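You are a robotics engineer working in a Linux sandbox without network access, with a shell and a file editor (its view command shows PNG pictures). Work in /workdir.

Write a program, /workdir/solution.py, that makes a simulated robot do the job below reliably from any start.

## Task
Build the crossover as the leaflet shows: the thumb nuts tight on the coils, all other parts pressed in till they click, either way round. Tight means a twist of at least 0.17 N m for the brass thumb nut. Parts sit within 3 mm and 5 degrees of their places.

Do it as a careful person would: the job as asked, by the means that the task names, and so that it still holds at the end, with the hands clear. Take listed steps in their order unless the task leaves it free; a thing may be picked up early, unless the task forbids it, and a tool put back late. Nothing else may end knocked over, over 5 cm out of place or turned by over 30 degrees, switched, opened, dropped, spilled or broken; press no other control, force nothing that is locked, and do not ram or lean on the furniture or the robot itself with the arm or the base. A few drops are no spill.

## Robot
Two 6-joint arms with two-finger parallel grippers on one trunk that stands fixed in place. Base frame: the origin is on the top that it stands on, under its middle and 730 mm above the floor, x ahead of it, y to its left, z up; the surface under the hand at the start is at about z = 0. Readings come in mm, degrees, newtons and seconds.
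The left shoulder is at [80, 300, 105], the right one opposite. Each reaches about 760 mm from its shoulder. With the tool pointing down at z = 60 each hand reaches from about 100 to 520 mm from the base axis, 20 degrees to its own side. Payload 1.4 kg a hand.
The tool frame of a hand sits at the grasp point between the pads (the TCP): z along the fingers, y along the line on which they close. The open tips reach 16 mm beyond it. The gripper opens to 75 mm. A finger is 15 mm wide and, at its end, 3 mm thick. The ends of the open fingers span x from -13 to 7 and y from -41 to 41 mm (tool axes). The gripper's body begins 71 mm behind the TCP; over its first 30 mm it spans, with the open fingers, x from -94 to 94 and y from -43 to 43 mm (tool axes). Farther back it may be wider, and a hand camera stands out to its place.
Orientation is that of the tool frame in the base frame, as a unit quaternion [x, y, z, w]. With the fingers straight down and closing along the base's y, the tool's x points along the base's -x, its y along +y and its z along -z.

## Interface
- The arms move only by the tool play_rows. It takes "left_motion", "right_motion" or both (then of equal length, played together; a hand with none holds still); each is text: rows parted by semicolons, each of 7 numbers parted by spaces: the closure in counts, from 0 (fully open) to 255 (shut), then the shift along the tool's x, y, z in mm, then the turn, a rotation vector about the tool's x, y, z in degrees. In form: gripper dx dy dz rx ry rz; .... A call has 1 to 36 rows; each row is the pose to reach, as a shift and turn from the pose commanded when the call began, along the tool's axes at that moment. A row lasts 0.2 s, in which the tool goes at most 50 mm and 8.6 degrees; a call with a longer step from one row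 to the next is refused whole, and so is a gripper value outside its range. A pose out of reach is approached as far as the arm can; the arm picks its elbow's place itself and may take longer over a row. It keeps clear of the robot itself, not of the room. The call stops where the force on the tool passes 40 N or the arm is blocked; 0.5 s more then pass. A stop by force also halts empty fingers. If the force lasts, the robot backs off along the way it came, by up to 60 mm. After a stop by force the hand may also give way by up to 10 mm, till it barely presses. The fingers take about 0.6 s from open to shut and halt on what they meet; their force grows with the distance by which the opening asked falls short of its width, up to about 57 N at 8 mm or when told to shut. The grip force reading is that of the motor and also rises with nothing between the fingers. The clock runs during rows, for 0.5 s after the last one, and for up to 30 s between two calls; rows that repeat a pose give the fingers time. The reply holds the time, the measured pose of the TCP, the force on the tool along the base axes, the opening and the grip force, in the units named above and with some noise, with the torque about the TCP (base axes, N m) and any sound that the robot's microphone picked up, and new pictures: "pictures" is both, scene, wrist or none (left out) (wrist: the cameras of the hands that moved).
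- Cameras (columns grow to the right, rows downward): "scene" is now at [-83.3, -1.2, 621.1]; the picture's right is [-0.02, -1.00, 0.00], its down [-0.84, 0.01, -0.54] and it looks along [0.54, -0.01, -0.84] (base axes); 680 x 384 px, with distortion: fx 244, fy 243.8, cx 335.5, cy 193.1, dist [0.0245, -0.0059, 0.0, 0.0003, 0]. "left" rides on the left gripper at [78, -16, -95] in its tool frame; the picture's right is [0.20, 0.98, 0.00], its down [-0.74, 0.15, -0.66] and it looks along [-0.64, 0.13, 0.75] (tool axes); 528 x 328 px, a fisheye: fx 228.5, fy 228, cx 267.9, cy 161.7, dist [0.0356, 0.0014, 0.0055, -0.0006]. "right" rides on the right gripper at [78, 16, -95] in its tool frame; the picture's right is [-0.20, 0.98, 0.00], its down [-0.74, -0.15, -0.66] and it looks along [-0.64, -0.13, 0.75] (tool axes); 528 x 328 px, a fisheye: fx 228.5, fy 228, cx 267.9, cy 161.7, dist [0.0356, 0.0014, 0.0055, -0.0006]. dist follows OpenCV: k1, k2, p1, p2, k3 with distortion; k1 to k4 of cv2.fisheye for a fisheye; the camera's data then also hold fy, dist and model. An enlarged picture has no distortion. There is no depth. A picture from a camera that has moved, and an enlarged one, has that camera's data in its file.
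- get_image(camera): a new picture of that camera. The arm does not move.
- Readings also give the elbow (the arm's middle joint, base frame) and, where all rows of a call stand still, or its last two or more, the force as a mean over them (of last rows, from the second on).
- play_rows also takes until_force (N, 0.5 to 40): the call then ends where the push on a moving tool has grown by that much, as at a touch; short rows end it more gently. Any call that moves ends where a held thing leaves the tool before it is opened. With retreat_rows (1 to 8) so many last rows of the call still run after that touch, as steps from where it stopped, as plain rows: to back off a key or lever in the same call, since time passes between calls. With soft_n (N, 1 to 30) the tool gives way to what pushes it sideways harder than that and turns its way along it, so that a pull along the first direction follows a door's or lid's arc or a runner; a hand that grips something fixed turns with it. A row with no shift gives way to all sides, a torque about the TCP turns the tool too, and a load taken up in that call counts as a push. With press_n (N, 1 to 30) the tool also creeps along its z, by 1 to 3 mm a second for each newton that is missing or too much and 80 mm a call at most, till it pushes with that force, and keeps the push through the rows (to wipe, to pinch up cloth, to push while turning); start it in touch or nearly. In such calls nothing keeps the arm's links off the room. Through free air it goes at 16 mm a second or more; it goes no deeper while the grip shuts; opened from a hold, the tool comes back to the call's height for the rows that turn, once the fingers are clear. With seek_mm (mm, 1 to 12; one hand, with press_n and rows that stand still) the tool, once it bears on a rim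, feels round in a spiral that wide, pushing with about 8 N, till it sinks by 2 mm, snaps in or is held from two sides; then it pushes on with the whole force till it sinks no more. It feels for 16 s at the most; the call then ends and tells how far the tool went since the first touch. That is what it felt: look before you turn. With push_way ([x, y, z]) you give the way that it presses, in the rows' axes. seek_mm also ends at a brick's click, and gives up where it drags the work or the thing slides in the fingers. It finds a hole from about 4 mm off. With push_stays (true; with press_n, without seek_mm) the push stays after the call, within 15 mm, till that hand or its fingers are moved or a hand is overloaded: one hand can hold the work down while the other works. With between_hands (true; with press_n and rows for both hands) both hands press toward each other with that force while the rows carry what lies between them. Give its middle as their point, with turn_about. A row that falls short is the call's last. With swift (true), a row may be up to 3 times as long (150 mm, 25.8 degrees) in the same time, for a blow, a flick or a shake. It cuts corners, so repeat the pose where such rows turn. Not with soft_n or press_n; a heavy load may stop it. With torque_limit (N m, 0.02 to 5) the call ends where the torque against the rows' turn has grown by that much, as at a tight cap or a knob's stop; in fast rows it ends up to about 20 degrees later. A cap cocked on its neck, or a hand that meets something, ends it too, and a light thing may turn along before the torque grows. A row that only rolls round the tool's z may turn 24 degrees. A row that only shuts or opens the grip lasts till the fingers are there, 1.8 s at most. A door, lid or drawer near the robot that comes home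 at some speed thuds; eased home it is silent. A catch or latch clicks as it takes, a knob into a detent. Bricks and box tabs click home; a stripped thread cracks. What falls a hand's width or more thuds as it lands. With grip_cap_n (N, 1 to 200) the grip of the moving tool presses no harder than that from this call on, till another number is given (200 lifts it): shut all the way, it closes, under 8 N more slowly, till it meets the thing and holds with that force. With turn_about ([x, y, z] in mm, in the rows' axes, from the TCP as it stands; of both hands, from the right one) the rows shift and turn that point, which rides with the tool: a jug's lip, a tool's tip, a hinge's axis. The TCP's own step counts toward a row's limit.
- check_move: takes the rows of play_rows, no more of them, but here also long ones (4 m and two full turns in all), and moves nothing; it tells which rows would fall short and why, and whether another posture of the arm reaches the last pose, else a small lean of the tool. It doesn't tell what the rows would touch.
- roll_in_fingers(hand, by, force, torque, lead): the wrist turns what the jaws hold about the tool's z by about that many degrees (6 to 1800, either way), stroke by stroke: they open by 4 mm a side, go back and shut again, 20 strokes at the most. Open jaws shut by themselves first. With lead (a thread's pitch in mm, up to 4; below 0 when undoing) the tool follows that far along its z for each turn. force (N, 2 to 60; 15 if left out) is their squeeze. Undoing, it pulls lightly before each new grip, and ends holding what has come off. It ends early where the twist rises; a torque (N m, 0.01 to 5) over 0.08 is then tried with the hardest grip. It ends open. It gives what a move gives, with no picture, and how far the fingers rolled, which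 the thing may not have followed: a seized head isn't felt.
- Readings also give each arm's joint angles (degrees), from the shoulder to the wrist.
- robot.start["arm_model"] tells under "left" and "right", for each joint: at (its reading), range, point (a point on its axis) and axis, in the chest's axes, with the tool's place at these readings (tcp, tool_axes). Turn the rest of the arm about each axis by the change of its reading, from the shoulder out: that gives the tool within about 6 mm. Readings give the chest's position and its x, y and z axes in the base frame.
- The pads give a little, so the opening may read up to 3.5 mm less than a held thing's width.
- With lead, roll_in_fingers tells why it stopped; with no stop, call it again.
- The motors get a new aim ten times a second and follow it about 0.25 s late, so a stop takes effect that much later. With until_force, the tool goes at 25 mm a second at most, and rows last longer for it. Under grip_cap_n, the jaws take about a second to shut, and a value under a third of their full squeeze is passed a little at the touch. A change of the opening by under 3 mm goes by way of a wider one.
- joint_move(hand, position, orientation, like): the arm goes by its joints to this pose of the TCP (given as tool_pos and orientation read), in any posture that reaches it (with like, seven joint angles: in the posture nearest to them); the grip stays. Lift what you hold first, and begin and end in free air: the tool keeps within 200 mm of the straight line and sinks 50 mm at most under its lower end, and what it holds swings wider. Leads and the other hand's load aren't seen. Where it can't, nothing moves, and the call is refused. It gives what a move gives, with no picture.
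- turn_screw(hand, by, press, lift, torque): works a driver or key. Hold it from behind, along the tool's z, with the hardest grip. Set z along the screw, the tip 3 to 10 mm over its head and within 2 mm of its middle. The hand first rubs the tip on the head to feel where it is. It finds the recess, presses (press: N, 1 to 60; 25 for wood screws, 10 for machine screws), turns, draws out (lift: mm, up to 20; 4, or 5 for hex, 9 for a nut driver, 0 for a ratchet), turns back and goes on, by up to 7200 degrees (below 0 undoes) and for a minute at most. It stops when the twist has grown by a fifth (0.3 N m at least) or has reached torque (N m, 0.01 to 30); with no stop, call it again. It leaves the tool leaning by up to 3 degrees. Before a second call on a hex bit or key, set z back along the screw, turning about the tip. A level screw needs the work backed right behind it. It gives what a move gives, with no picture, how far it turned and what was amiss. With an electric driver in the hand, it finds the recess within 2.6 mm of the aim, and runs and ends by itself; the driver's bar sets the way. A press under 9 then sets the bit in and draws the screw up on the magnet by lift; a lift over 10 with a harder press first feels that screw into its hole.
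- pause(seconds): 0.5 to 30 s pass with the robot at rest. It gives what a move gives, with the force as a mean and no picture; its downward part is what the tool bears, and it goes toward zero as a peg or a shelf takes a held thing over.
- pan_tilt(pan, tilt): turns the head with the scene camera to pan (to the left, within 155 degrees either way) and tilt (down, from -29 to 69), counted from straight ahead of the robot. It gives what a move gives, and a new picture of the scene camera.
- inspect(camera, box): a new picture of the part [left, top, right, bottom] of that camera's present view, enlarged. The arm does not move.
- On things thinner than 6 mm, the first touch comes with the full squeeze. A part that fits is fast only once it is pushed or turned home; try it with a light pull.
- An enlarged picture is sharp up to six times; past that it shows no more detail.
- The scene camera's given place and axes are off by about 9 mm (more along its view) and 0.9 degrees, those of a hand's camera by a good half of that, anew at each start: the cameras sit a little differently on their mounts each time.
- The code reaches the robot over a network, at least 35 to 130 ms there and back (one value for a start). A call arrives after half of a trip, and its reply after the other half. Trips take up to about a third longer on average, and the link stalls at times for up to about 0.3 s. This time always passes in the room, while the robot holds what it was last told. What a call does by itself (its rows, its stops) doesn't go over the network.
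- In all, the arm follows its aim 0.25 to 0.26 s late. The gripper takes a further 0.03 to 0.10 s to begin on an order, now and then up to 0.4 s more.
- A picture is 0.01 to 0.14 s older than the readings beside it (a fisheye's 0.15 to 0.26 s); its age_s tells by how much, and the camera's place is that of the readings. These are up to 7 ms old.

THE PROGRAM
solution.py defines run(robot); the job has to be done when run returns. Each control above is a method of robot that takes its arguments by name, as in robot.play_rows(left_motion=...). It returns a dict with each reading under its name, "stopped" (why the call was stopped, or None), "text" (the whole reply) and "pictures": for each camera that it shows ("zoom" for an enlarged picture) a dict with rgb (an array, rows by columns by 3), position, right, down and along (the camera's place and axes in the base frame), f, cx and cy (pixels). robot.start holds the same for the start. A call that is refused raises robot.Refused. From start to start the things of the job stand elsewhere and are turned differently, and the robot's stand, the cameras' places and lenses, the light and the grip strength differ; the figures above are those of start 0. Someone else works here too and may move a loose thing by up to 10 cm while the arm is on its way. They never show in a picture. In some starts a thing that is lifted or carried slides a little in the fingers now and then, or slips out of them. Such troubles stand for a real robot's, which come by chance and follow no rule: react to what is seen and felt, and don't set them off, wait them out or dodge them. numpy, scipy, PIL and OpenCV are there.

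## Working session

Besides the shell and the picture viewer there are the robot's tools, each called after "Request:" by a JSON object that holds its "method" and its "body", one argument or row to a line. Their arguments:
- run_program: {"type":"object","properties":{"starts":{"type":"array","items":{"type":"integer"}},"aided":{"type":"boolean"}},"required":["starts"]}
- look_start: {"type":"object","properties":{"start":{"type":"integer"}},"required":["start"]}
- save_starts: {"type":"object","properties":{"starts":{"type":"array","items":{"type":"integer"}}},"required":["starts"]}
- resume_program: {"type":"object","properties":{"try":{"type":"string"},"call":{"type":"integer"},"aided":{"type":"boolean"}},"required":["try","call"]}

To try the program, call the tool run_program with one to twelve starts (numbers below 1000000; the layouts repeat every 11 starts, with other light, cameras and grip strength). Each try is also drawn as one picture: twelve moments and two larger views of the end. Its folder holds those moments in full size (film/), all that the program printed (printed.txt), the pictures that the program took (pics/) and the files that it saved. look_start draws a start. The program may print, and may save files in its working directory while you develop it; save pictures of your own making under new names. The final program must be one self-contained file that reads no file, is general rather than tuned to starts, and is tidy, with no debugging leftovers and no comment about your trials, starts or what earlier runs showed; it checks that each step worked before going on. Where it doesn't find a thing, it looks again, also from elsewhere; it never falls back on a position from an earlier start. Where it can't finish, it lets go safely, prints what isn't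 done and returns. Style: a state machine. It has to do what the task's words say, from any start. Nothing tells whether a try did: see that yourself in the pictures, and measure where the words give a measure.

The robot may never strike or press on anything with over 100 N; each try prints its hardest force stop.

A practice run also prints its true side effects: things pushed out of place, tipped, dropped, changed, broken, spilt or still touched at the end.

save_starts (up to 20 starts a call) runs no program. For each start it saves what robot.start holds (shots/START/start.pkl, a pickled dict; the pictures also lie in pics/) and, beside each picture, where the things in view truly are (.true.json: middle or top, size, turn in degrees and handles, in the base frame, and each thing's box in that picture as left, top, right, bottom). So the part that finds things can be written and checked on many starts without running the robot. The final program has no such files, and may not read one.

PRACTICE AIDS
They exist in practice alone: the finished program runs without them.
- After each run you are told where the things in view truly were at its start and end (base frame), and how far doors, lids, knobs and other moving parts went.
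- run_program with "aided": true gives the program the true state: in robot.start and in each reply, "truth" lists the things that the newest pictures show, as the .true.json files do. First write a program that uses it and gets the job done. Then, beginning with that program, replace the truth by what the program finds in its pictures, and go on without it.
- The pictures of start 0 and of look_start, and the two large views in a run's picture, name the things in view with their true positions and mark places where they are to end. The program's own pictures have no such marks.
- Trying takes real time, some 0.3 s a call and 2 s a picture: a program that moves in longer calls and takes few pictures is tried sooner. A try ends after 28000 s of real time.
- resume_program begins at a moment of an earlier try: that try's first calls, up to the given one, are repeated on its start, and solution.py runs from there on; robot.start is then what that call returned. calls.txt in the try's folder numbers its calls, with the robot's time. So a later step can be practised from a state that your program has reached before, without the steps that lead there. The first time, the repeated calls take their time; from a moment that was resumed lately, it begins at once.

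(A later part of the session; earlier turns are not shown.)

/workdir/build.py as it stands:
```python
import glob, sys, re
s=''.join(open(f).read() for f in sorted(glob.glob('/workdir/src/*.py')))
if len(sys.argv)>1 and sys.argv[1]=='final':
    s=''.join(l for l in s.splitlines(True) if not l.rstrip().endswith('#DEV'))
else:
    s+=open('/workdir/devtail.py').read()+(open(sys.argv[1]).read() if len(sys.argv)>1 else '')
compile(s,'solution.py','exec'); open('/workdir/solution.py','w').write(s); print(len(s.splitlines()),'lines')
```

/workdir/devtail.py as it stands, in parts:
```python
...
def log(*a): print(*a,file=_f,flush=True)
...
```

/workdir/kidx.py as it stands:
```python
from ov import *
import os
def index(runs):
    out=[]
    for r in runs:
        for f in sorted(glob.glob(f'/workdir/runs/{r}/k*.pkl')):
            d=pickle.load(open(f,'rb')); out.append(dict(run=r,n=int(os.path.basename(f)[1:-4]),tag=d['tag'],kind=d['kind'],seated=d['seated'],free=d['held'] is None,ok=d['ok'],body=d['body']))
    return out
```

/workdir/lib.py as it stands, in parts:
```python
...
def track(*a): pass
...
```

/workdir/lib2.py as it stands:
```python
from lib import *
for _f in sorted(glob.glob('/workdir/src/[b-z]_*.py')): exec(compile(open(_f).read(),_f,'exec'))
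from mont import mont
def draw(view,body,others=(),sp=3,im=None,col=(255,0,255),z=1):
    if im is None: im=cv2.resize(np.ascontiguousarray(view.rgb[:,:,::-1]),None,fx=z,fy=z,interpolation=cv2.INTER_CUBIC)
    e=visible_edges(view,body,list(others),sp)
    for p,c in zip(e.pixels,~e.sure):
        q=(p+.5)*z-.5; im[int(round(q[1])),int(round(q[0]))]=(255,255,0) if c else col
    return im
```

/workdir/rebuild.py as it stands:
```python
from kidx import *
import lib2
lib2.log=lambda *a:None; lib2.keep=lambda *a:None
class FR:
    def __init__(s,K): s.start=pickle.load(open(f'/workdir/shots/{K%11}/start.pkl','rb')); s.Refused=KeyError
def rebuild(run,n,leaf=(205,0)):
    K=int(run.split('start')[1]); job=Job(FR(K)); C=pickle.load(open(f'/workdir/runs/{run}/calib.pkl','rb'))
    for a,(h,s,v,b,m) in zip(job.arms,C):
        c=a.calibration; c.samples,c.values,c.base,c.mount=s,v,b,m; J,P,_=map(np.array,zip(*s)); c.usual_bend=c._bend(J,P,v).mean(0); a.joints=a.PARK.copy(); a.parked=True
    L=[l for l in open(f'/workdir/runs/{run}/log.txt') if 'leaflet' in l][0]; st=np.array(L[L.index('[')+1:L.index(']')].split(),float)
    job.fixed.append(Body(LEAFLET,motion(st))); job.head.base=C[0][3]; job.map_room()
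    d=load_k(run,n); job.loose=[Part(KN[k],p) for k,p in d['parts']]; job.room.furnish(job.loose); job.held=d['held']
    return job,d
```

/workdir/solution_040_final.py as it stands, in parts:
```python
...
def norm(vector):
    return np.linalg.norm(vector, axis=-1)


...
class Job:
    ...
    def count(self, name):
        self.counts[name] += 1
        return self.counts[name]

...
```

Request:
{"method": "run_program", "body": {
  "starts": [227,2,215,217,218,219]
}}

```text
start 227: the program ran to its end; ended at 780 s after 454 calls; force stops 0; side effects: none; picture: runs/043_start227/film.png
truly, at the start (base frame, mm): large copper coil middle [379.0, 412.0, 26.0], turned -30.0 degrees; medium copper coil middle [483.0, 133.0, 24.0], turned 78.0 degrees; small copper coil middle [492.0, 259.0, 22.0], turned -133.0 degrees; brass thumb nut middle [215.0, 146.0, 21.0], turned -9.0 degrees; brass thumb nut middle [567.0, 323.0, 10.0], turned 83.0 degrees; brass thumb nut middle [221.0, 336.0, 21.0], turned -22.0 degrees; ceramic resistor middle [481.0, -233.0, 20.0], turned 59.0 degrees; ceramic resistor middle [481.0, -172.0, 20.0], turned 31.0 degrees; green terminal block middle [163.0, 120.0, 10.0], turned 176.0 degrees; green terminal block middle [230.0, -7.0, 21.0], turned 86.0 degrees; orange blade fuse middle [174.0, -194.0, 5.0], turned 143.0 degrees; yellow can capacitor middle [477.0, -65.0, 34.0], turned -53.0 degrees; blue can capacitor middle [393.0, -263.0, 31.0], turned -122.0 degrees; red can capacitor middle [550.0, -270.0, 18.0], turned -174.0 degrees; black can capacitor middle [158.0, -73.0, 15.0], turned 113.0 degrees; circuit board middle [357.0, 65.0, 38.0], turned -90.0 degrees
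truly, at the end (base frame, mm): large copper coil middle [396.0, 151.0, 37.0], turned -96.0 degrees; medium copper coil middle [397.0, 75.0, 35.0], turned 78.0 degrees; small copper coil middle [396.0, 6.0, 33.0], turned -178.0 degrees; brass thumb nut middle [397.0, 74.0, 57.0], turned 7.0 degrees; brass thumb nut middle [397.0, 6.0, 53.0], turned 92.0 degrees; brass thumb nut middle [397.0, 151.0, 61.0], turned -55.0 degrees; ceramic resistor middle [481.0, -233.0, 20.0], turned 59.0 degrees; ceramic resistor middle [481.0, -172.0, 20.0], turned 31.0 degrees; green terminal block middle [163.0, 120.0, 10.0], turned 176.0 degrees; green terminal block middle [230.0, -7.0, 21.0], turned 86.0 degrees; orange blade fuse middle [405.0, -46.0, 33.0], turned 90.0 degrees; yellow can capacitor middle [477.0, -65.0, 34.0], turned -53.0 degrees; blue can capacitor middle [393.0, -263.0, 31.0], turned -122.0 degrees; red can capacitor middle [550.0, -270.0, 18.0], turned -174.0 degrees; black can capacitor middle [158.0, -73.0, 15.0], turned 113.0 degrees; cable reeler crank middle [306.0, 680.0, 312.0], turned to 0.0 degrees (shut 0.0, open 360.0)
truly, parts that move: flight case left latch turns from 0 (shut) to 70 (open) degrees: 0 at the start, 0 to 0 on the way, 0 at the end; cable reeler crank turns from 0 (shut) to 360 (open) degrees: 0 at the start, 0 to 0 on the way, 0 at the end
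Fitted: the large coil at (40, 85).
Fitted: the medium coil at (40, 8).
Fitted: the small coil at (40, -60).
Fitted: the thumb nut at (40, 85).
Fitted: the thumb nut at (40, 8).
Fitted: the thumb nut at (40, -60).
Fitted: the fuse at (48, -112).

start 2: the program ran to its end; ended at 487 s after 311 calls; force stops 0; side effects: none; picture: runs/043_start2/film.png
truly, at the start (base frame, mm): large copper coil middle [550.0, 341.0, 21.0], turned -116.0 degrees; medium copper coil middle [177.0, 306.0, 20.0], turned -87.0 degrees; small copper coil middle [251.0, 285.0, 22.0], turned 77.0 degrees; brass thumb nut middle [418.0, 255.0, 21.0], turned -33.0 degrees; brass thumb nut middle [414.0, 306.0, 21.0], turned 92.0 degrees; brass thumb nut middle [240.0, 425.0, 21.0], turned -162.0 degrees; ceramic resistor middle [316.0, -269.0, 20.0], turned 33.0 degrees; ceramic resistor middle [158.0, -103.0, 9.0], turned -93.0 degrees; green terminal block middle [162.0, 73.0, 10.0], turned 9.0 degrees; green terminal block middle [232.0, -82.0, 21.0], turned 165.0 degrees; orange blade fuse middle [471.0, 11.0, 22.0], turned 154.0 degrees; yellow can capacitor middle [486.0, -115.0, 34.0], turned 131.0 degrees; blue can capacitor middle [331.0, -203.0, 31.0], turned 18.0 degrees; red can capacitor middle [433.0, -126.0, 29.0], turned 77.0 degrees; black can capacitor middle [289.0, -341.0, 15.0], turned 101.0 degrees; circuit board middle [357.0, 65.0, 38.0], turned -90.0 degrees
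truly, at the end (base frame, mm): large copper coil middle [550.0, 341.0, 21.0], turned -116.0 degrees; medium copper coil middle [176.0, 306.0, 20.0], turned -87.0 degrees; small copper coil middle [251.0, 285.0, 22.0], turned 77.0 degrees; brass thumb nut middle [418.0, 255.0, 21.0], turned -33.0 degrees; brass thumb nut middle [414.0, 306.0, 21.0], turned 91.0 degrees; brass thumb nut middle [240.0, 425.0, 21.0], turned -162.0 degrees; ceramic resistor middle [317.0, -7.0, 31.0], turned -90.0 degrees; ceramic resistor middle [317.0, -40.0, 31.0], turned -90.0 degrees; green terminal block middle [162.0, 73.0, 10.0], turned 9.0 degrees; green terminal block middle [232.0, -82.0, 21.0], turned 165.0 degrees; orange blade fuse middle [471.0, 11.0, 22.0], turned 154.0 degrees; yellow can capacitor middle [486.0, -115.0, 34.0], turned 131.0 degrees; blue can capacitor middle [331.0, -203.0, 31.0], turned 18.0 degrees; red can capacitor middle [433.0, -126.0, 29.0], turned 76.0 degrees; black can capacitor middle [289.0, -341.0, 15.0], turned 101.0 degrees; circuit board middle [357.0, 65.0, 38.0], turned -90.0 degrees
truly, parts that move: flight case left latch turns from 0 (shut) to 70 (open) degrees: 0 at the start, 0 to 0 on the way, 0 at the end
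The resistor lies in its place but does not click, so it is taken to be upside down.
Fitted: the resistor at (-40, -72).
The resistor lies in its place but does not click, so it is taken to be upside down.
Fitted: the resistor at (-40, -105).

start 215: the program ran to its end; ended at 208 s after 131 calls; force stops 0; side effects: none; picture: runs/043_start215/film.png
truly, at the start (base frame, mm): large copper coil middle [194.0, 241.0, 26.0], turned 16.0 degrees; medium copper coil middle [451.0, 395.0, 24.0], turned 25.0 degrees; small copper coil middle [486.0, 198.0, 22.0], turned 158.0 degrees; brass thumb nut middle [313.0, 384.0, 21.0], turned 18.0 degrees; brass thumb nut middle [242.0, 75.0, 21.0], turned 66.0 degrees; brass thumb nut middle [155.0, 87.0, 10.0], turned 27.0 degrees; ceramic resistor middle [547.0, -172.0, 9.0], turned 20.0 degrees; ceramic resistor middle [180.0, -15.0, 16.0], turned -101.0 degrees; green terminal block middle [296.0, -333.0, 8.0], turned 45.0 degrees; green terminal block middle [140.0, -219.0, 10.0], turned 134.0 degrees; orange blade fuse middle [197.0, -239.0, 22.0], turned -78.0 degrees; yellow can capacitor middle [443.0, -254.0, 34.0], turned -164.0 degrees; blue can capacitor middle [569.0, -263.0, 20.0], turned 127.0 degrees; red can capacitor middle [359.0, -187.0, 29.0], turned -54.0 degrees; black can capacitor middle [268.0, -247.0, 26.0], turned 43.0 degrees; circuit board middle [357.0, 65.0, 38.0], turned -90.0 degrees
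truly, at the end (base frame, mm): large copper coil middle [194.0, 241.0, 26.0], turned 16.0 degrees; medium copper coil middle [451.0, 395.0, 24.0], turned 25.0 degrees; small copper coil middle [486.0, 198.0, 22.0], turned 158.0 degrees; brass thumb nut middle [313.0, 384.0, 21.0], turned 18.0 degrees; brass thumb nut middle [242.0, 75.0, 21.0], turned 66.0 degrees; brass thumb nut middle [155.0, 87.0, 10.0], turned 27.0 degrees; ceramic resistor middle [547.0, -172.0, 9.0], turned 20.0 degrees; ceramic resistor middle [180.0, -15.0, 16.0], turned -101.0 degrees; green terminal block middle [357.0, 204.0, 32.0], turned 90.0 degrees; green terminal block middle [357.0, -74.0, 32.0], turned -90.0 degrees; orange blade fuse middle [197.0, -239.0, 22.0], turned -78.0 degrees; yellow can capacitor middle [443.0, -254.0, 34.0], turned -164.0 degrees; blue can capacitor middle [569.0, -263.0, 20.0], turned 127.0 degrees; red can capacitor middle [359.0, -187.0, 29.0], turned -54.0 degrees; black can capacitor middle [268.0, -247.0, 26.0], turned 43.0 degrees; cable reeler crank middle [306.0, 680.0, 312.0], turned to 0.0 degrees (shut 0.0, open 360.0)
truly, parts that move: flight case left latch turns from 0 (shut) to 70 (open) degrees: 0 at the start, 0 to 0 on the way, 0 at the end; cable reeler crank turns from 0 (shut) to 360 (open) degrees: 0 at the start, 0 to 0 on the way, 0 at the end
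Fitted: the terminal block at (0, -139).
Fitted: the terminal block at (0, 139).

start 217: the program ran to its end; ended at 163 s after 107 calls; force stops 0; side effects: none; picture: runs/043_start217/film.png
truly, at the start (base frame, mm): large copper coil middle [536.0, 355.0, 23.0], turned -148.0 degrees; medium copper coil middle [356.0, 359.0, 24.0], turned 104.0 degrees; small copper coil middle [280.0, 423.0, 22.0], turned -140.0 degrees; brass thumb nut middle [165.0, 143.0, 10.0], turned -48.0 degrees; brass thumb nut middle [181.0, 39.0, 11.0], turned 94.0 degrees; brass thumb nut middle [437.0, 423.0, 21.0], turned 170.0 degrees; ceramic resistor middle [231.0, -215.0, 20.0], turned 50.0 degrees; ceramic resistor middle [568.0, -192.0, 9.0], turned -174.0 degrees; green terminal block middle [248.0, 179.0, 21.0], turned 171.0 degrees; green terminal block middle [247.0, 5.0, 21.0], turned -4.0 degrees; orange blade fuse middle [549.0, -265.0, 5.0], turned -132.0 degrees; yellow can capacitor middle [426.0, -327.0, 23.0], turned -50.0 degrees; blue can capacitor middle [245.0, -281.0, 31.0], turned -178.0 degrees; red can capacitor middle [475.0, -116.0, 29.0], turned 0.0 degrees; black can capacitor middle [341.0, -323.0, 15.0], turned -31.0 degrees; circuit board middle [357.0, 65.0, 38.0], turned -90.0 degrees
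truly, at the end (base frame, mm): large copper coil middle [536.0, 355.0, 23.0], turned -148.0 degrees; medium copper coil middle [356.0, 359.0, 24.0], turned 104.0 degrees; small copper coil middle [280.0, 423.0, 22.0], turned -140.0 degrees; brass thumb nut middle [165.0, 143.0, 10.0], turned -48.0 degrees; brass thumb nut middle [181.0, 39.0, 11.0], turned 94.0 degrees; brass thumb nut middle [437.0, 423.0, 21.0], turned 170.0 degrees; ceramic resistor middle [231.0, -215.0, 20.0], turned 50.0 degrees; ceramic resistor middle [568.0, -192.0, 9.0], turned -174.0 degrees; green terminal block middle [248.0, 179.0, 21.0], turned 171.0 degrees; green terminal block middle [247.0, 5.0, 21.0], turned -4.0 degrees; orange blade fuse middle [405.0, -47.0, 33.0], turned -90.0 degrees; yellow can capacitor middle [426.0, -327.0, 23.0], turned -50.0 degrees; blue can capacitor middle [245.0, -281.0, 31.0], turned -178.0 degrees; red can capacitor middle [475.0, -116.0, 29.0], turned 0.0 degrees; black can capacitor middle [341.0, -323.0, 15.0], turned -31.0 degrees; cable reeler crank middle [306.0, 680.0, 312.0], turned to 0.0 degrees (shut 0.0, open 360.0)
truly, parts that move: flight case left latch turns from 0 (shut) to 70 (open) degrees: 0 at the start, 0 to 0 on the way, 0 at the end; cable reeler crank turns from 0 (shut) to 360 (open) degrees: 0 at the start, 0 to 0 on the way, 0 at the end
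Fitted: the fuse at (48, -112).

start 218: the program ran to its end; ended at 150 s after 106 calls; force stops 0; side effects: none; picture: runs/043_start218/film.png
truly, at the start (base frame, mm): large copper coil middle [234.0, 324.0, 26.0], turned 175.0 degrees; medium copper coil middle [492.0, 287.0, 24.0], turned -170.0 degrees; small copper coil middle [218.0, 253.0, 22.0], turned -27.0 degrees; brass thumb nut middle [153.0, 148.0, 10.0], turned 145.0 degrees; brass thumb nut middle [389.0, 342.0, 21.0], turned -8.0 degrees; brass thumb nut middle [333.0, 368.0, 21.0], turned -116.0 degrees; ceramic resistor middle [491.0, 97.0, 20.0], turned -10.0 degrees; ceramic resistor middle [235.0, -26.0, 20.0], turned -164.0 degrees; green terminal block middle [518.0, -257.0, 21.0], turned 98.0 degrees; green terminal block middle [246.0, -260.0, 21.0], turned -15.0 degrees; orange blade fuse middle [481.0, -86.0, 22.0], turned -92.0 degrees; yellow can capacitor middle [480.0, -325.0, 23.0], turned 159.0 degrees; blue can capacitor middle [423.0, -177.0, 31.0], turned 40.0 degrees; red can capacitor middle [164.0, 25.0, 12.0], turned 1.0 degrees; black can capacitor middle [153.0, -260.0, 15.0], turned -137.0 degrees; circuit board middle [357.0, 65.0, 38.0], turned -90.0 degrees
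truly, at the end (base frame, mm): large copper coil middle [234.0, 324.0, 26.0], turned 175.0 degrees; medium copper coil middle [492.0, 287.0, 24.0], turned -170.0 degrees; small copper coil middle [218.0, 253.0, 22.0], turned -27.0 degrees; brass thumb nut middle [153.0, 148.0, 10.0], turned 145.0 degrees; brass thumb nut middle [389.0, 342.0, 21.0], turned -8.0 degrees; brass thumb nut middle [333.0, 368.0, 21.0], turned -116.0 degrees; ceramic resistor middle [491.0, 97.0, 20.0], turned -10.0 degrees; ceramic resistor middle [235.0, -26.0, 20.0], turned -164.0 degrees; green terminal block middle [518.0, -257.0, 21.0], turned 98.0 degrees; green terminal block middle [246.0, -260.0, 21.0], turned -16.0 degrees; orange blade fuse middle [481.0, -86.0, 22.0], turned -92.0 degrees; yellow can capacitor middle [480.0, -325.0, 23.0], turned 159.0 degrees; blue can capacitor middle [423.0, -177.0, 31.0], turned 40.0 degrees; red can capacitor middle [320.0, 68.0, 40.0], turned 46.0 degrees; black can capacitor middle [153.0, -260.0, 15.0], turned -137.0 degrees; cable reeler crank middle [306.0, 680.0, 312.0], turned to 0.0 degrees (shut 0.0, open 360.0)
truly, parts that move: flight case left latch turns from 0 (shut) to 70 (open) degrees: 0 at the start, 0 to 0 on the way, 0 at the end; cable reeler crank turns from 0 (shut) to 360 (open) degrees: 0 at the start, 0 to 0 on the way, 0 at the end
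Fitted: the red capacitor at (-37, 3).

start 219: the program ran to its end; ended at 264 s after 175 calls; force stops 0; side effects: none; picture: runs/043_start219/film.png
truly, at the start (base frame, mm): large copper coil middle [214.0, 365.0, 26.0], turned 75.0 degrees; medium copper coil middle [489.0, 343.0, 24.0], turned -114.0 degrees; small copper coil middle [500.0, 116.0, 22.0], turned 76.0 degrees; brass thumb nut middle [202.0, 120.0, 21.0], turned 22.0 degrees; brass thumb nut middle [221.0, 254.0, 21.0], turned -144.0 degrees; brass thumb nut middle [306.0, 299.0, 21.0], turned 117.0 degrees; ceramic resistor middle [144.0, -237.0, 9.0], turned -179.0 degrees; ceramic resistor middle [187.0, -53.0, 18.0], turned -90.0 degrees; green terminal block middle [161.0, 48.0, 10.0], turned -16.0 degrees; green terminal block middle [218.0, -334.0, 8.0], turned -162.0 degrees; orange blade fuse middle [153.0, -105.0, 11.0], turned -17.0 degrees; yellow can capacitor middle [325.0, -126.0, 34.0], turned 152.0 degrees; blue can capacitor middle [542.0, -215.0, 15.0], turned 89.0 degrees; red can capacitor middle [289.0, -336.0, 18.0], turned -157.0 degrees; black can capacitor middle [454.0, -299.0, 26.0], turned -35.0 degrees; circuit board middle [357.0, 65.0, 38.0], turned -90.0 degrees
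truly, at the end (base frame, mm): large copper coil middle [214.0, 365.0, 26.0], turned 75.0 degrees; medium copper coil middle [489.0, 343.0, 24.0], turned -114.0 degrees; small copper coil middle [500.0, 116.0, 22.0], turned 77.0 degrees; brass thumb nut middle [202.0, 120.0, 21.0], turned 22.0 degrees; brass thumb nut middle [221.0, 254.0, 21.0], turned -144.0 degrees; brass thumb nut middle [306.0, 299.0, 21.0], turned 117.0 degrees; ceramic resistor middle [144.0, -237.0, 9.0], turned -179.0 degrees; ceramic resistor middle [187.0, -53.0, 18.0], turned -90.0 degrees; green terminal block middle [357.0, 205.0, 32.0], turned 90.0 degrees; green terminal block middle [357.0, -73.0, 32.0], turned 90.0 degrees; orange blade fuse middle [153.0, -105.0, 11.0], turned -17.0 degrees; yellow can capacitor middle [325.0, -126.0, 34.0], turned 152.0 degrees; blue can capacitor middle [320.0, 113.0, 42.0], turned 136.0 degrees; red can capacitor middle [289.0, -336.0, 18.0], turned -157.0 degrees; black can capacitor middle [454.0, -299.0, 26.0], turned -35.0 degrees; cable reeler crank middle [306.0, 680.0, 312.0], turned to 0.0 degrees (shut 0.0, open 360.0)
truly, parts that move: flight case left latch turns from 0 (shut) to 70 (open) degrees: 0 at the start, 0 to 0 on the way, 0 at the end; cable reeler crank turns from 0 (shut) to 360 (open) degrees: 0 at the start, 0 to 0 on the way, 0 at the end
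Fitted: the terminal block at (0, 139).
Fitted: the terminal block at (0, -139).
Fitted: the blue capacitor at (-37, 47).
```

```bash
cd /workdir && export OMP_NUM_THREADS=1; python build.py final; cat > tcon3.py <<'EOF'
from rebuild import *
import re
for f in sorted(glob.glob(f'runs/{sys.argv[1]}*/track.pkl')):
    run=f.split('/')[1]; L=open(f'runs/{run}/log.txt').read(); st=[(int(c),s) for s,c in re.findall(r'^\[(\w+)\].*call=(\d+)',L,re.M)]; out=[]
    for t in pickle.load(open(f,'rb')):
        s=[s for c,s in st if c<t['call']][-1]; F=np.array(t['force']); M=np.array(t['moment'])*1000
        if (norm(F)>10 and s not in('insert','press','thumb','tighten')) or norm(M)>900 or norm(F)>25: out.append(f"{s}:{t['call']}:F{norm(F):.0f}/M{norm(M):.0f}")
    print(run,'set_downs',L.count('[set_down]'),*out)
EOF
python tcon3.py 043; grep "plan thumb\|seen\|^\[set_down\|^\[done" runs/043_start227/log.txt | tail -48 | cut -c1-190
```

```text
2409 lines
043_start2 set_downs 9
043_start215 set_downs 3
043_start217 set_downs 2
043_start218 set_downs 2
043_start219 set_downs 4
043_start227 set_downs 5
  seen 0.96 0.92 [-0.73  0.33  0.11] tilt 0.1
[done] t=100 real=219 call=66
  seen 0.96 0.93 [-0.27  0.01 -0.29] tilt 0.2
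[done] t=128 real=284 call=91
  seen 0.96 0.95 [-0.68  0.13  0.03] tilt 0.1
[done] t=152 real=344 call=111
  plan thumb nut [-135.  272.   -2.    0.   -0.    0.] left 25 40.0 [-135.  272.   14.    0.   -0.   45.] cost 0.4 True [40. 85. 40.  0.  0.  0.]
  plan thumb nut [-142.   82.   -2.    0.   -0.   -0.] left 25 40.0 [-142.   82.   14.    0.   -0.   15.] cost 0.4 True [40. 85. 40.  0.  0.  0.]
  plan thumb nut [ 211.  257.  -13. -180.   -0.   -0.] left 25 40.0 [204. 264.  -4. -15. -36. -43.] cost 30.2 False [-126.   20.    3.  -89.   55.   -3.]
  seen 0.79 0.9 [-0.26  0.64  0.3 ] tilt 0.1
  plan thumb nut [-135.  272.   -1.    0.    0.    0.] left 25 40.0 [-135.  272.   14.    0.    0.   45.] cost 0.6 True [40. 85. 40.  0.  0.  0.]
[done] t=296 real=705 call=183
  plan thumb nut [-142.   82.   -2.    0.   -0.   -0.] left 25 40.0 [-142.   82.   14.    0.   -0.   15.] cost 0.4 True [40.  8. 36.  0.  0.  0.]
  plan thumb nut [ 211.  257.  -13. -180.   -0.   -0.] left 25 40.0 [204. 264.  -4. -15. -36. -43.] cost 30.1 False [-126.   20.    3.  -89.   55.   -3.]
  seen 0.76 0.91 [ 0.69 -0.1   0.25] tilt 0.0
  plan thumb nut [-141.   82.   -1.    0.    0.   -0.] left 25 40.0 [-141.   82.   14.    0.    0.   15.] cost 0.6 True [40.  8. 36.  0.  0.  0.]
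[done] t=443 real=1020 call=258
  plan thumb nut [ 211.  257.  -13. -180.   -0.   -0.] left 25 40.0 [204. 264.  -4. -15. -36. -43.] cost 28.4 False [-126.  100.    3.  -83.   64.   11.]
  seen 0.74 0.52 [-2.73  1.92 -0.76] tilt 179.9
  plan thumb nut [208. 259. -14. 180.  -0.   0.] left 25 40.0 [198. 265.  -4. -10. -37. -29.] cost 29.6 False [-126.  100.    3.  -75.   75.   21.]
[set_down] t=462 real=1047 call=268
  plan thumb nut [-126.  100.    1.  -64.   64.   24.] left 25 40.0 [-121.  109.   12.  -31.  -18. -117.] cost 13.3 False [-127.   99.    0.   -9.   12.   15.]
  seen 0.63 0.53 [ -2.85 -11.11  -3.61] tilt 68.0
  plan thumb nut [-129.   89.   -3.  -69.   19.   60.] left 25 40.0 [-131.   98.   11.  -18.  -17.  -67.] cost 10.3 False [-126.  101.   -1.    5.    9. -150.]
  seen 0.83 0.94 [-0.21  3.17  3.5 ] tilt 67.8
  plan thumb nut [-129.   92.    1.  -51.   47.   39.] left 25 40.0 [-125.  100.   13.  -25.  -11. -106.] cost 11.7 False [-126.  101.   -1.    6.    8. -135.]
  seen 0.69 0.94 [-0.77 -0.79 -1.96] tilt 90.0
  plan thumb nut [-130.   91.   -1.  -52.   74.   23.] left 25 40.0 [-127.   97.   12.   -5.  -10. -130.] cost 16.7 False [-126.   20.    1.   87.   36. -139.]
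[set_down] t=503 real=1111 call=288
  plan thumb nut [-126.   20.    1.  111.   46. -119.] left 25 40.0 [-135.   15.   12.    8.  -29.   29.] cost 13.2 False [-127.   99.    0.   -8.   13.   30.]
  seen 0.93 0.95 [-2.21 -1.8  -0.13] tilt 68.0
  plan thumb nut [-128.   18.    1.   87.   36. -138.] left 25 40.0 [-135.   14.   13.    6.  -22.   30.] cost 9.4 False [-126.  101.   -1.    6.    6. -120.]
[set_down] t=528 real=1153 call=303
  plan thumb nut [-126.  101.   -2.    0.    0. -120.] left 25 40.0 [-126.  101.   14.    0.    0. -120.] cost 0.6 True [ 40. -60.  32.   0.   0.   0.]
  seen 0.91 0.89 [ 0.47 -0.36  0.45] tilt 0.0
  plan thumb nut [-125.  100.   -1.   -0.   -0. -120.] left 25 40.0 [-126.   99.   14.    8.    5. -120.] cost 0.8 True [ 40. -60.  32.   0.   0.   0.]
[done] t=694 real=1480 call=391
  seen 0.91 0.91 [ 0.27  0.26 -1.3 ] tilt 90.0
[set_down] t=712 real=1506 call=400
  seen 0.94 0.88 [-1.58 -1.82  0.52] tilt 90.0
[set_down] t=733 real=1537 call=413
  seen 0.82 0.98 [ 0.04 -1.69  0.68] tilt 0.0
[done] t=774 real=1607 call=445
```

```bash
cd /workdir && cp -r src src_043 && python build.py final && cp solution.py solution_044_final.py && awk 'length>120' solution.py | wc -l; grep -n "DEV\|log(\|keep(\|track(\|seated(" solution.py; ls runs | grep -E "start(22[89]|2[3-9][0-9])"
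```

```text
2409 lines
0
370:    return np.log(np.asarray(rgb, np.float32) + 10) @ basis.T
1074:        agreement = np.clip(np.log(own[np.arange(len(own)), material[seen]] / other + 1e-9) / 2.5, -1, 1)
```

Request:
{"method": "run_program", "body": {
  "starts": [228,229,230,231]
}}

```text
start 228: the program ran to its end; ended at 600 s after 374 calls; force stops 0; side effects: none; picture: runs/044_start228/film.png
truly, at the start (base frame, mm): large copper coil middle [536.0, 355.0, 23.0], turned -148.0 degrees; medium copper coil middle [356.0, 359.0, 24.0], turned 104.0 degrees; small copper coil middle [280.0, 423.0, 22.0], turned -140.0 degrees; brass thumb nut middle [165.0, 143.0, 10.0], turned -48.0 degrees; brass thumb nut middle [181.0, 39.0, 11.0], turned 94.0 degrees; brass thumb nut middle [437.0, 423.0, 21.0], turned 170.0 degrees; ceramic resistor middle [231.0, -215.0, 20.0], turned 50.0 degrees; ceramic resistor middle [568.0, -192.0, 9.0], turned -174.0 degrees; green terminal block middle [248.0, 179.0, 21.0], turned 171.0 degrees; green terminal block middle [247.0, 5.0, 21.0], turned -4.0 degrees; orange blade fuse middle [549.0, -265.0, 5.0], turned -132.0 degrees; yellow can capacitor middle [426.0, -327.0, 23.0], turned -50.0 degrees; blue can capacitor middle [245.0, -281.0, 31.0], turned -178.0 degrees; red can capacitor middle [475.0, -116.0, 29.0], turned 0.0 degrees; black can capacitor middle [341.0, -323.0, 15.0], turned -31.0 degrees; circuit board middle [357.0, 65.0, 38.0], turned -90.0 degrees
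truly, at the end (base frame, mm): large copper coil middle [396.0, 151.0, 37.0], turned -104.0 degrees; medium copper coil middle [397.0, 73.0, 35.0], turned 150.0 degrees; small copper coil middle [396.0, 5.0, 33.0], turned 143.0 degrees; brass thumb nut middle [117.0, 231.0, 10.0], turned -47.0 degrees; brass thumb nut middle [396.0, 5.0, 53.0], turned -2.0 degrees; brass thumb nut middle [396.0, 150.0, 61.0], turned -100.0 degrees; ceramic resistor middle [231.0, -215.0, 20.0], turned 50.0 degrees; ceramic resistor middle [568.0, -192.0, 9.0], turned -174.0 degrees; green terminal block middle [248.0, 179.0, 21.0], turned 171.0 degrees; green terminal block middle [247.0, 5.0, 21.0], turned -4.0 degrees; orange blade fuse middle [549.0, -265.0, 5.0], turned -132.0 degrees; yellow can capacitor middle [426.0, -327.0, 23.0], turned -50.0 degrees; blue can capacitor middle [245.0, -281.0, 31.0], turned -178.0 degrees; red can capacitor middle [475.0, -116.0, 29.0], turned 0.0 degrees; black can capacitor middle [341.0, -323.0, 15.0], turned -31.0 degrees; circuit board middle [356.0, 65.0, 38.0], turned -90.0 degrees
truly, parts that move: flight case left latch turns from 0 (shut) to 70 (open) degrees: 0 at the start, 0 to 0 on the way, 0 at the end; cable reeler crank turns from 0 (shut) to 360 (open) degrees: 0 at the start, 0 to 0 on the way, 0 at the end
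Fitted: the large coil at (40, 85).
Fitted: the medium coil at (40, 8).
Fitted: the small coil at (40, -60).
grasp: the fingers are 0 mm apart on a part 25 mm wide
Fitted: the thumb nut at (40, -60).
Fitted: the thumb nut at (40, 85).
look: the left arm was stopped: out of reach
There is no thumb nut that a hand can take.
Not done: the thumb nut at (40, 8) is not fitted.
Not done: the resistor at (-40, -72) is not fitted.
Not done: the resistor at (-40, -105) is not fitted.
Not done: the terminal block at (0, 139) is not fitted.
Not done: the terminal block at (0, -139) is not fitted.
Not done: the fuse at (48, -112) is not fitted.
Not done: the black capacitor at (-37, -36) is not fitted.
Not done: the red capacitor at (-37, 3) is not fitted.
Not done: the blue capacitor at (-37, 47) is not fitted.
Not done: the yellow capacitor at (-37, 95) is not fitted.

start 229: the program ran to its end; ended at 998 s after 670 calls; force stops 0; side effects: none; picture: runs/044_start229/film.png
truly, at the start (base frame, mm): large copper coil middle [234.0, 324.0, 26.0], turned 175.0 degrees; medium copper coil middle [492.0, 287.0, 24.0], turned -170.0 degrees; small copper coil middle [218.0, 253.0, 22.0], turned -27.0 degrees; brass thumb nut middle [153.0, 148.0, 10.0], turned 145.0 degrees; brass thumb nut middle [389.0, 342.0, 21.0], turned -8.0 degrees; brass thumb nut middle [333.0, 368.0, 21.0], turned -116.0 degrees; ceramic resistor middle [491.0, 97.0, 20.0], turned -10.0 degrees; ceramic resistor middle [235.0, -26.0, 20.0], turned -164.0 degrees; green terminal block middle [518.0, -257.0, 21.0], turned 98.0 degrees; green terminal block middle [246.0, -260.0, 21.0], turned -15.0 degrees; orange blade fuse middle [481.0, -86.0, 22.0], turned -92.0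 degrees; yellow can capacitor middle [480.0, -325.0, 23.0], turned 159.0 degrees; blue can capacitor middle [423.0, -177.0, 31.0], turned 40.0 degrees; red can capacitor middle [164.0, 25.0, 12.0], turned 1.0 degrees; black can capacitor middle [153.0, -260.0, 15.0], turned -137.0 degrees; circuit board middle [357.0, 65.0, 38.0], turned -90.0 degrees
truly, at the end (base frame, mm): large copper coil middle [396.0, 150.0, 37.0], turned 101.0 degrees; medium copper coil middle [397.0, 74.0, 35.0], turned 157.0 degrees; small copper coil middle [398.0, 6.0, 33.0], turned 18.0 degrees; brass thumb nut middle [397.0, 150.0, 61.0], turned 157.0 degrees; brass thumb nut middle [397.0, 73.0, 57.0], turned -158.0 degrees; brass thumb nut middle [397.0, 5.0, 53.0], turned 110.0 degrees; ceramic resistor middle [318.0, -40.0, 31.0], turned -89.0 degrees; ceramic resistor middle [317.0, -7.0, 31.0], turned -90.0 degrees; green terminal block middle [357.0, 204.0, 32.0], turned 90.0 degrees; green terminal block middle [358.0, -74.0, 32.0], turned -90.0 degrees; orange blade fuse middle [406.0, -47.0, 33.0], turned -90.0 degrees; yellow can capacitor middle [320.0, 160.0, 44.0], turned 115.0 degrees; blue can capacitor middle [320.0, 112.0, 42.0], turned 61.0 degrees; red can capacitor middle [320.0, 68.0, 40.0], turned 105.0 degrees; black can capacitor middle [320.0, 29.0, 37.0], turned -167.0 degrees; cable reeler crank middle [306.0, 680.0, 312.0], turned to 0.0 degrees (shut 0.0, open 360.0)
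truly, parts that move: flight case left latch turns from 0 (shut) to 70 (open) degrees: 0 at the start, 0 to 0 on the way, 0 at the end; cable reeler crank turns from 0 (shut) to 360 (open) degrees: 0 at the start, 0 to 0 on the way, 0 at the end
Fitted: the large coil at (40, 85).
Fitted: the medium coil at (40, 8).
Fitted: the small coil at (40, -60).
Fitted: the thumb nut at (40, 85).
Fitted: the thumb nut at (40, 8).
Fitted: the thumb nut at (40, -60).
Fitted: the resistor at (-40, -72).
Fitted: the resistor at (-40, -105).
Fitted: the terminal block at (0, -139).
Fitted: the terminal block at (0, 139).
Fitted: the fuse at (48, -112).
Fitted: the black capacitor at (-37, -36).
Fitted: the red capacitor at (-37, 3).
Fitted: the blue capacitor at (-37, 47).
Fitted: the yellow capacitor at (-37, 95).

start 230: the program ran to its end; ended at 1111 s after 713 calls; force stops 0; side effects: none; picture: runs/044_start230/film.png
truly, at the start (base frame, mm): large copper coil middle [214.0, 365.0, 26.0], turned 75.0 degrees; medium copper coil middle [489.0, 343.0, 24.0], turned -114.0 degrees; small copper coil middle [500.0, 116.0, 22.0], turned 76.0 degrees; brass thumb nut middle [202.0, 120.0, 21.0], turned 22.0 degrees; brass thumb nut middle [221.0, 254.0, 21.0], turned -144.0 degrees; brass thumb nut middle [306.0, 299.0, 21.0], turned 117.0 degrees; ceramic resistor middle [144.0, -237.0, 9.0], turned -179.0 degrees; ceramic resistor middle [187.0, -53.0, 18.0], turned -90.0 degrees; green terminal block middle [161.0, 48.0, 10.0], turned -16.0 degrees; green terminal block middle [218.0, -334.0, 8.0], turned -162.0 degrees; orange blade fuse middle [153.0, -105.0, 11.0], turned -17.0 degrees; yellow can capacitor middle [325.0, -126.0, 34.0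], turned 152.0 degrees; blue can capacitor middle [542.0, -215.0, 15.0], turned 89.0 degrees; red can capacitor middle [289.0, -336.0, 18.0], turned -157.0 degrees; black can capacitor middle [454.0, -299.0, 26.0], turned -35.0 degrees; circuit board middle [357.0, 65.0, 38.0], turned -90.0 degrees
truly, at the end (base frame, mm): large copper coil middle [397.0, 151.0, 37.0], turned -15.0 degrees; medium copper coil middle [397.0, 74.0, 35.0], turned -139.0 degrees; small copper coil middle [397.0, 6.0, 33.0], turned 62.0 degrees; brass thumb nut middle [398.0, 6.0, 53.0], turned 65.0 degrees; brass thumb nut middle [397.0, 151.0, 61.0], turned -144.0 degrees; brass thumb nut middle [397.0, 74.0, 57.0], turned 121.0 degrees; ceramic resistor middle [318.0, -40.0, 31.0], turned -90.0 degrees; ceramic resistor middle [318.0, -7.0, 31.0], turned 90.0 degrees; green terminal block middle [357.0, 205.0, 32.0], turned 90.0 degrees; green terminal block middle [358.0, -73.0, 32.0], turned -90.0 degrees; orange blade fuse middle [406.0, -46.0, 33.0], turned -90.0 degrees; yellow can capacitor middle [320.0, 160.0, 44.0], turned 60.0 degrees; blue can capacitor middle [320.0, 112.0, 42.0], turned -86.0 degrees; red can capacitor middle [320.0, 68.0, 40.0], turned 53.0 degrees; black can capacitor middle [321.0, 29.0, 37.0], turned 10.0 degrees; cable reeler crank middle [306.0, 680.0, 312.0], turned to 0.0 degrees (shut 0.0, open 360.0)
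truly, parts that move: flight case left latch turns from 0 (shut) to 70 (open) degrees: 0 at the start, 0 to 0 on the way, 0 at the end; cable reeler crank turns from 0 (shut) to 360 (open) degrees: 0 at the start, 0 to 0 on the way, 0 at the end
Fitted: the large coil at (40, 85).
grasp: the left arm was stopped: stopped in row 4 (left hand): the held thing left the tool; the commanded pose is now the measured one
Fitted: the medium coil at (40, 8).
Fitted: the small coil at (40, -60).
Fitted: the thumb nut at (40, 85).
Fitted: the thumb nut at (40, 8).
Fitted: the thumb nut at (40, -60).
Fitted: the resistor at (-40, -72).
Fitted: the resistor at (-40, -105).
Fitted: the terminal block at (0, 139).
Fitted: the terminal block at (0, -139).
Fitted: the fuse at (48, -112).
Fitted: the black capacitor at (-37, -36).
Fitted: the red capacitor at (-37, 3).
Fitted: the blue capacitor at (-37, 47).
Fitted: the yellow capacitor at (-37, 95).

start 231: the program ran to its end; ended at 942 s after 631 calls; force stops 0; side effects: none; picture: runs/044_start231/film.png
truly, at the start (base frame, mm): large copper coil middle [439.0, 339.0, 26.0], turned 177.0 degrees; medium copper coil middle [209.0, 220.0, 24.0], turned -47.0 degrees; small copper coil middle [195.0, 306.0, 22.0], turned -26.0 degrees; brass thumb nut middle [339.0, 392.0, 21.0], turned -101.0 degrees; brass thumb nut middle [177.0, 25.0, 10.0], turned -119.0 degrees; brass thumb nut middle [484.0, 120.0, 21.0], turned -150.0 degrees; ceramic resistor middle [330.0, -224.0, 20.0], turned -116.0 degrees; ceramic resistor middle [256.0, -291.0, 20.0], turned -137.0 degrees; green terminal block middle [227.0, 68.0, 21.0], turned -5.0 degrees; green terminal block middle [396.0, -250.0, 21.0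], turned 93.0 degrees; orange blade fuse middle [195.0, -229.0, 22.0], turned -110.0 degrees; yellow can capacitor middle [478.0, -97.0, 34.0], turned 41.0 degrees; blue can capacitor middle [558.0, -261.0, 20.0], turned 65.0 degrees; red can capacitor middle [493.0, -226.0, 29.0], turned 13.0 degrees; black can capacitor middle [323.0, -125.0, 26.0], turned 7.0 degrees; circuit board middle [357.0, 65.0, 38.0], turned -90.0 degrees
truly, at the end (base frame, mm): large copper coil middle [398.0, 150.0, 37.0], turned 132.0 degrees; medium copper coil middle [397.0, 74.0, 35.0], turned -2.0 degrees; small copper coil middle [397.0, 5.0, 33.0], turned -12.0 degrees; brass thumb nut middle [398.0, 150.0, 61.0], turned 113.0 degrees; brass thumb nut middle [398.0, 73.0, 57.0], turned -77.0 degrees; brass thumb nut middle [398.0, 5.0, 53.0], turned 168.0 degrees; ceramic resistor middle [317.0, -6.0, 31.0], turned -91.0 degrees; ceramic resistor middle [317.0, -39.0, 31.0], turned -90.0 degrees; green terminal block middle [358.0, 204.0, 32.0], turned 89.0 degrees; green terminal block middle [357.0, -74.0, 32.0], turned 89.0 degrees; orange blade fuse middle [405.0, -47.0, 33.0], turned -90.0 degrees; yellow can capacitor middle [321.0, 161.0, 44.0], turned -65.0 degrees; blue can capacitor middle [321.0, 112.0, 42.0], turned 169.0 degrees; red can capacitor middle [321.0, 69.0, 40.0], turned 58.0 degrees; black can capacitor middle [321.0, 30.0, 37.0], turned 37.0 degrees; cable reeler crank middle [306.0, 680.0, 312.0], turned to 0.0 degrees (shut 0.0, open 360.0)
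truly, parts that move: flight case left latch turns from 0 (shut) to 70 (open) degrees: 0 at the start, 0 to 0 on the way, 0 at the end; cable reeler crank turns from 0 (shut) to 360 (open) degrees: 0 at the start, 0 to 0 on the way, 0 at the end
Fitted: the large coil at (40, 85).
Fitted: the medium coil at (40, 8).
Fitted: the small coil at (40, -60).
Fitted: the thumb nut at (40, 85).
Fitted: the thumb nut at (40, 8).
Fitted: the thumb nut at (40, -60).
Fitted: the resistor at (-40, -72).
Fitted: the resistor at (-40, -105).
Fitted: the terminal block at (0, -139).
Fitted: the terminal block at (0, 139).
Fitted: the fuse at (48, -112).
Fitted: the black capacitor at (-37, -36).
Fitted: the red capacitor at (-37, 3).
Fitted: the blue capacitor at (-37, 47).
Fitted: the yellow capacitor at (-37, 95).
```

View /workdir/runs/044_start228/film.png

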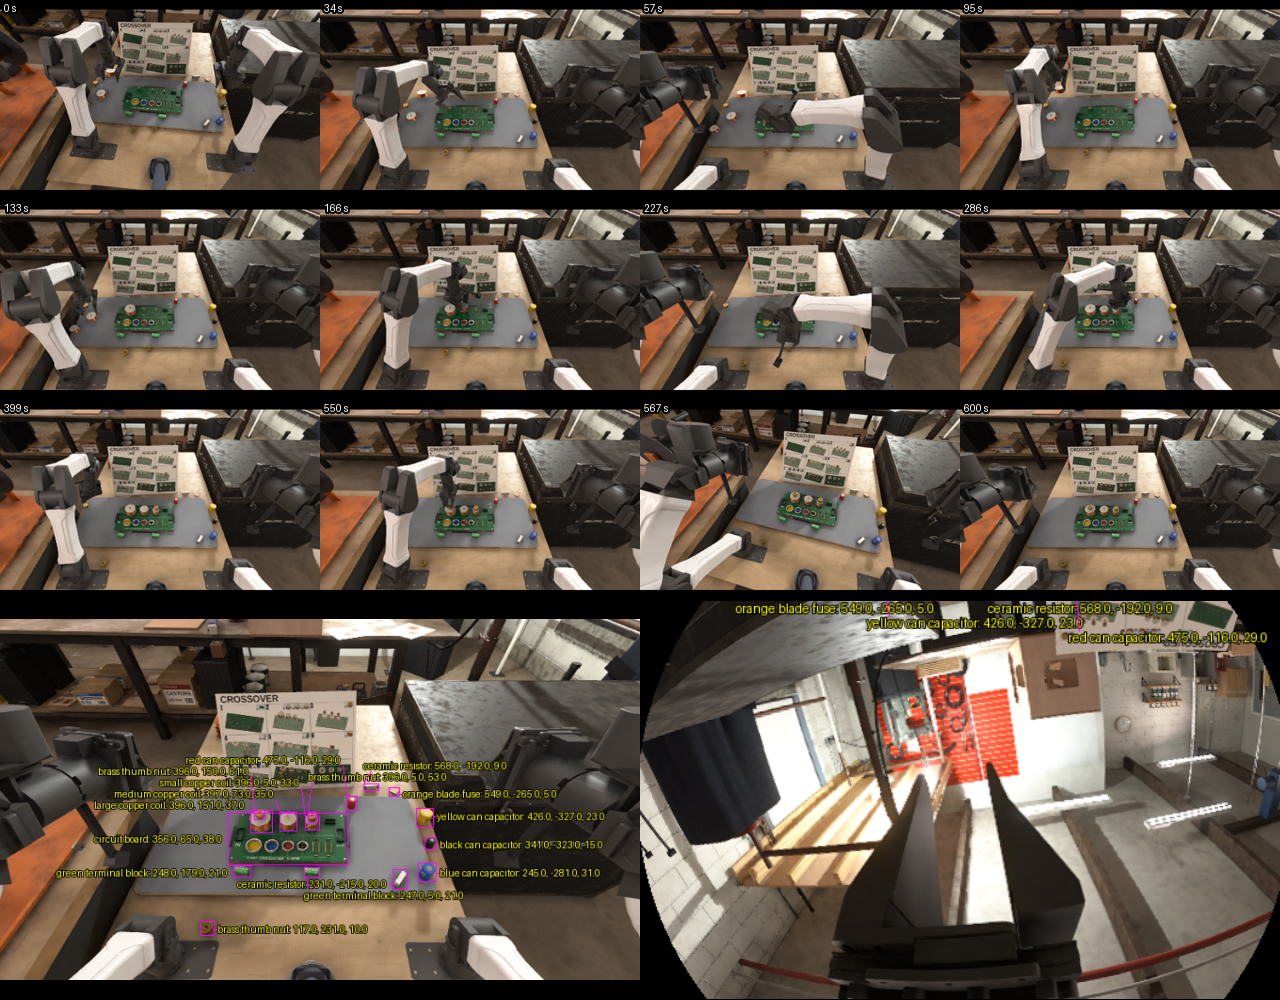

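```bash
cd /workdir && ls runs/044_start228/pics | grep png | sed 's/.png//' | tr '\n' ' '; awk '{printf "%s:%s:%s ", $1,$2,substr($4,1,4)}' runs/044_start228/calls.txt | tr ' ' '\n' | sed -n 280,380p | tr '\n' ' '; cat tmap.py
```

```text
000_left 000_right 000_scene 006_scene 007_zoom 008_zoom 009_zoom 010_zoom 011_zoom 012_zoom 013_zoom 016_zoom 019_zoom 021_zoom 024_zoom 027_zoom 029_zoom 032_zoom 037_zoom 040_zoom 042_zoom 045_zoom 048_zoom 050_zoom 053_zoom 058_zoom 070_zoom 074_zoom 084_zoom 089_zoom 092_zoom 095_zoom 097_zoom 103_zoom 106_zoom 116_zoom 119_zoom 121_zoom 124_zoom 143_zoom 147_zoom 151_zoom 155_zoom 157_zoom 159_zoom 163_zoom 167_zoom 177_scene 178_zoom 179_zoom 180_zoom 181_zoom 182_zoom 183_zoom 185_zoom 191_zoom 194_zoom 196_zoom 199_zoom 201_zoom 206_zoom 285_zoom 287_zoom 294_zoom 297_zoom 308_zoom 314_zoom 317_zoom 320_zoom 322_zoom 324_zoom 327_zoom 384_zoom 387_scene 388_zoom 389_zoom 390_zoom 391_zoom 392_zoom 393_zoom 394_scene 395_zoom 396_zoom 397_zoom 398_zoom 399_zoom 400_zoom 402_zoom 407_scene 408_zoom 409_zoom 410_zoom 411_zoom 412_zoom 413_zoom 414_scene 415_zoom 416_zoom 417_zoom 418_zoom 419_zoom 420_zoom 280:435.9:play 281:436.0:insp 282:437.6:play 283:437.8:insp 284:439.3:play 285:441.1:play 286:441.2:insp 287:442.8:play 288:443.8:play 289:444.8:play 290:445.9:play 291:449.9:play 292:450.9:play 293:455.0:play 294:456.0:play 295:460.1:play 296:461.1:play 297:465.1:play 298:466.1:play 299:470.2:play 300:471.2:play 301:475.3:play 302:476.3:play 303:480.3:play 304:481.4:play 305:485.4:play 306:486.5:play 307:490.5:play 308:491.5:play 309:495.6:play 310:497.1:play 311:501.1:play 312:502.2:play 313:506.2:play 314:507.2:play 315:511.3:play 316:512.3:play 317:516.3:play 318:517.4:play 319:521.4:play 320:522.4:play 321:526.4:play 322:528.0:play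 323:529.0:play 324:535.5:play 325:536.5:play 326:537.5:play 327:538.6:play 328:542.6:play 329:543.7:play 330:544.7:play 331:547.9:play 332:548.9:play 333:550.0:play 334:551.0:play 335:552.0:play 336:553.0:play 337:554.3:play 338:554.4:insp 339:557.5:play 340:558.4:join 341:559.5:pan_ 342:559.6:insp 343:559.8:insp 344:559.9:insp 345:560.0:insp 346:560.1:insp 347:560.3:insp 348:567.4:pan_ 349:567.5:insp 350:567.6:insp 351:567.7:insp 352:567.9:insp 353:568.0:insp 354:568.2:insp 355:578.0:play 356:578.1:insp 357:583.5:play 358:585.0:play 359:588.2:play 360:589.1:join 361:590.5:pan_ 362:590.6:insp 363:590.8:insp 364:590.9:insp 365:591.1:insp 366:591.2:insp 367:591.3:insp 368:598.9:pan_ 369:599.0:insp 370:599.2:insp 371:599.3:insp 372:599.4:insp 373:599.5:insp 374:599.7:insp from rebuild import *
job,d=rebuild(sys.argv[1],5); job.room.furnish([]); P=job.planner
xs=np.arange(280,-300,-20); ys=np.arange(380,-421,-20)
for name in sys.argv[2:]:
    kind=KN[name]; print(name); t0=time.time()
    for x in xs:
        row=''
        for y in ys:
            g=ground_level(np.array([x,y,0.])); worst=0
            if min(b.distance(np.array([x,y,g+10.])) for b in job.trunk+job.fixed[2:])<kind.size[0]/2: row+='# '; continue
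            for h in ((0,) if kind.round else (0,45,90,135)):
                M=shift(x,y,g+kind.size[2]/2)@spin(z=h); c=np.inf
                for spare,least,extra in P.SQUEEZES:
                    c=min(c,P.options(kind,M,spare,50,least=least)[1].min()+extra)
                    if c<20: break
                worst+=not np.isfinite(c)
            row+=('. ' if not worst else 'X ' if kind.round else f'{worst} ')
        print(f'{x:5d}',row)
    print(time.time()-t0)
```

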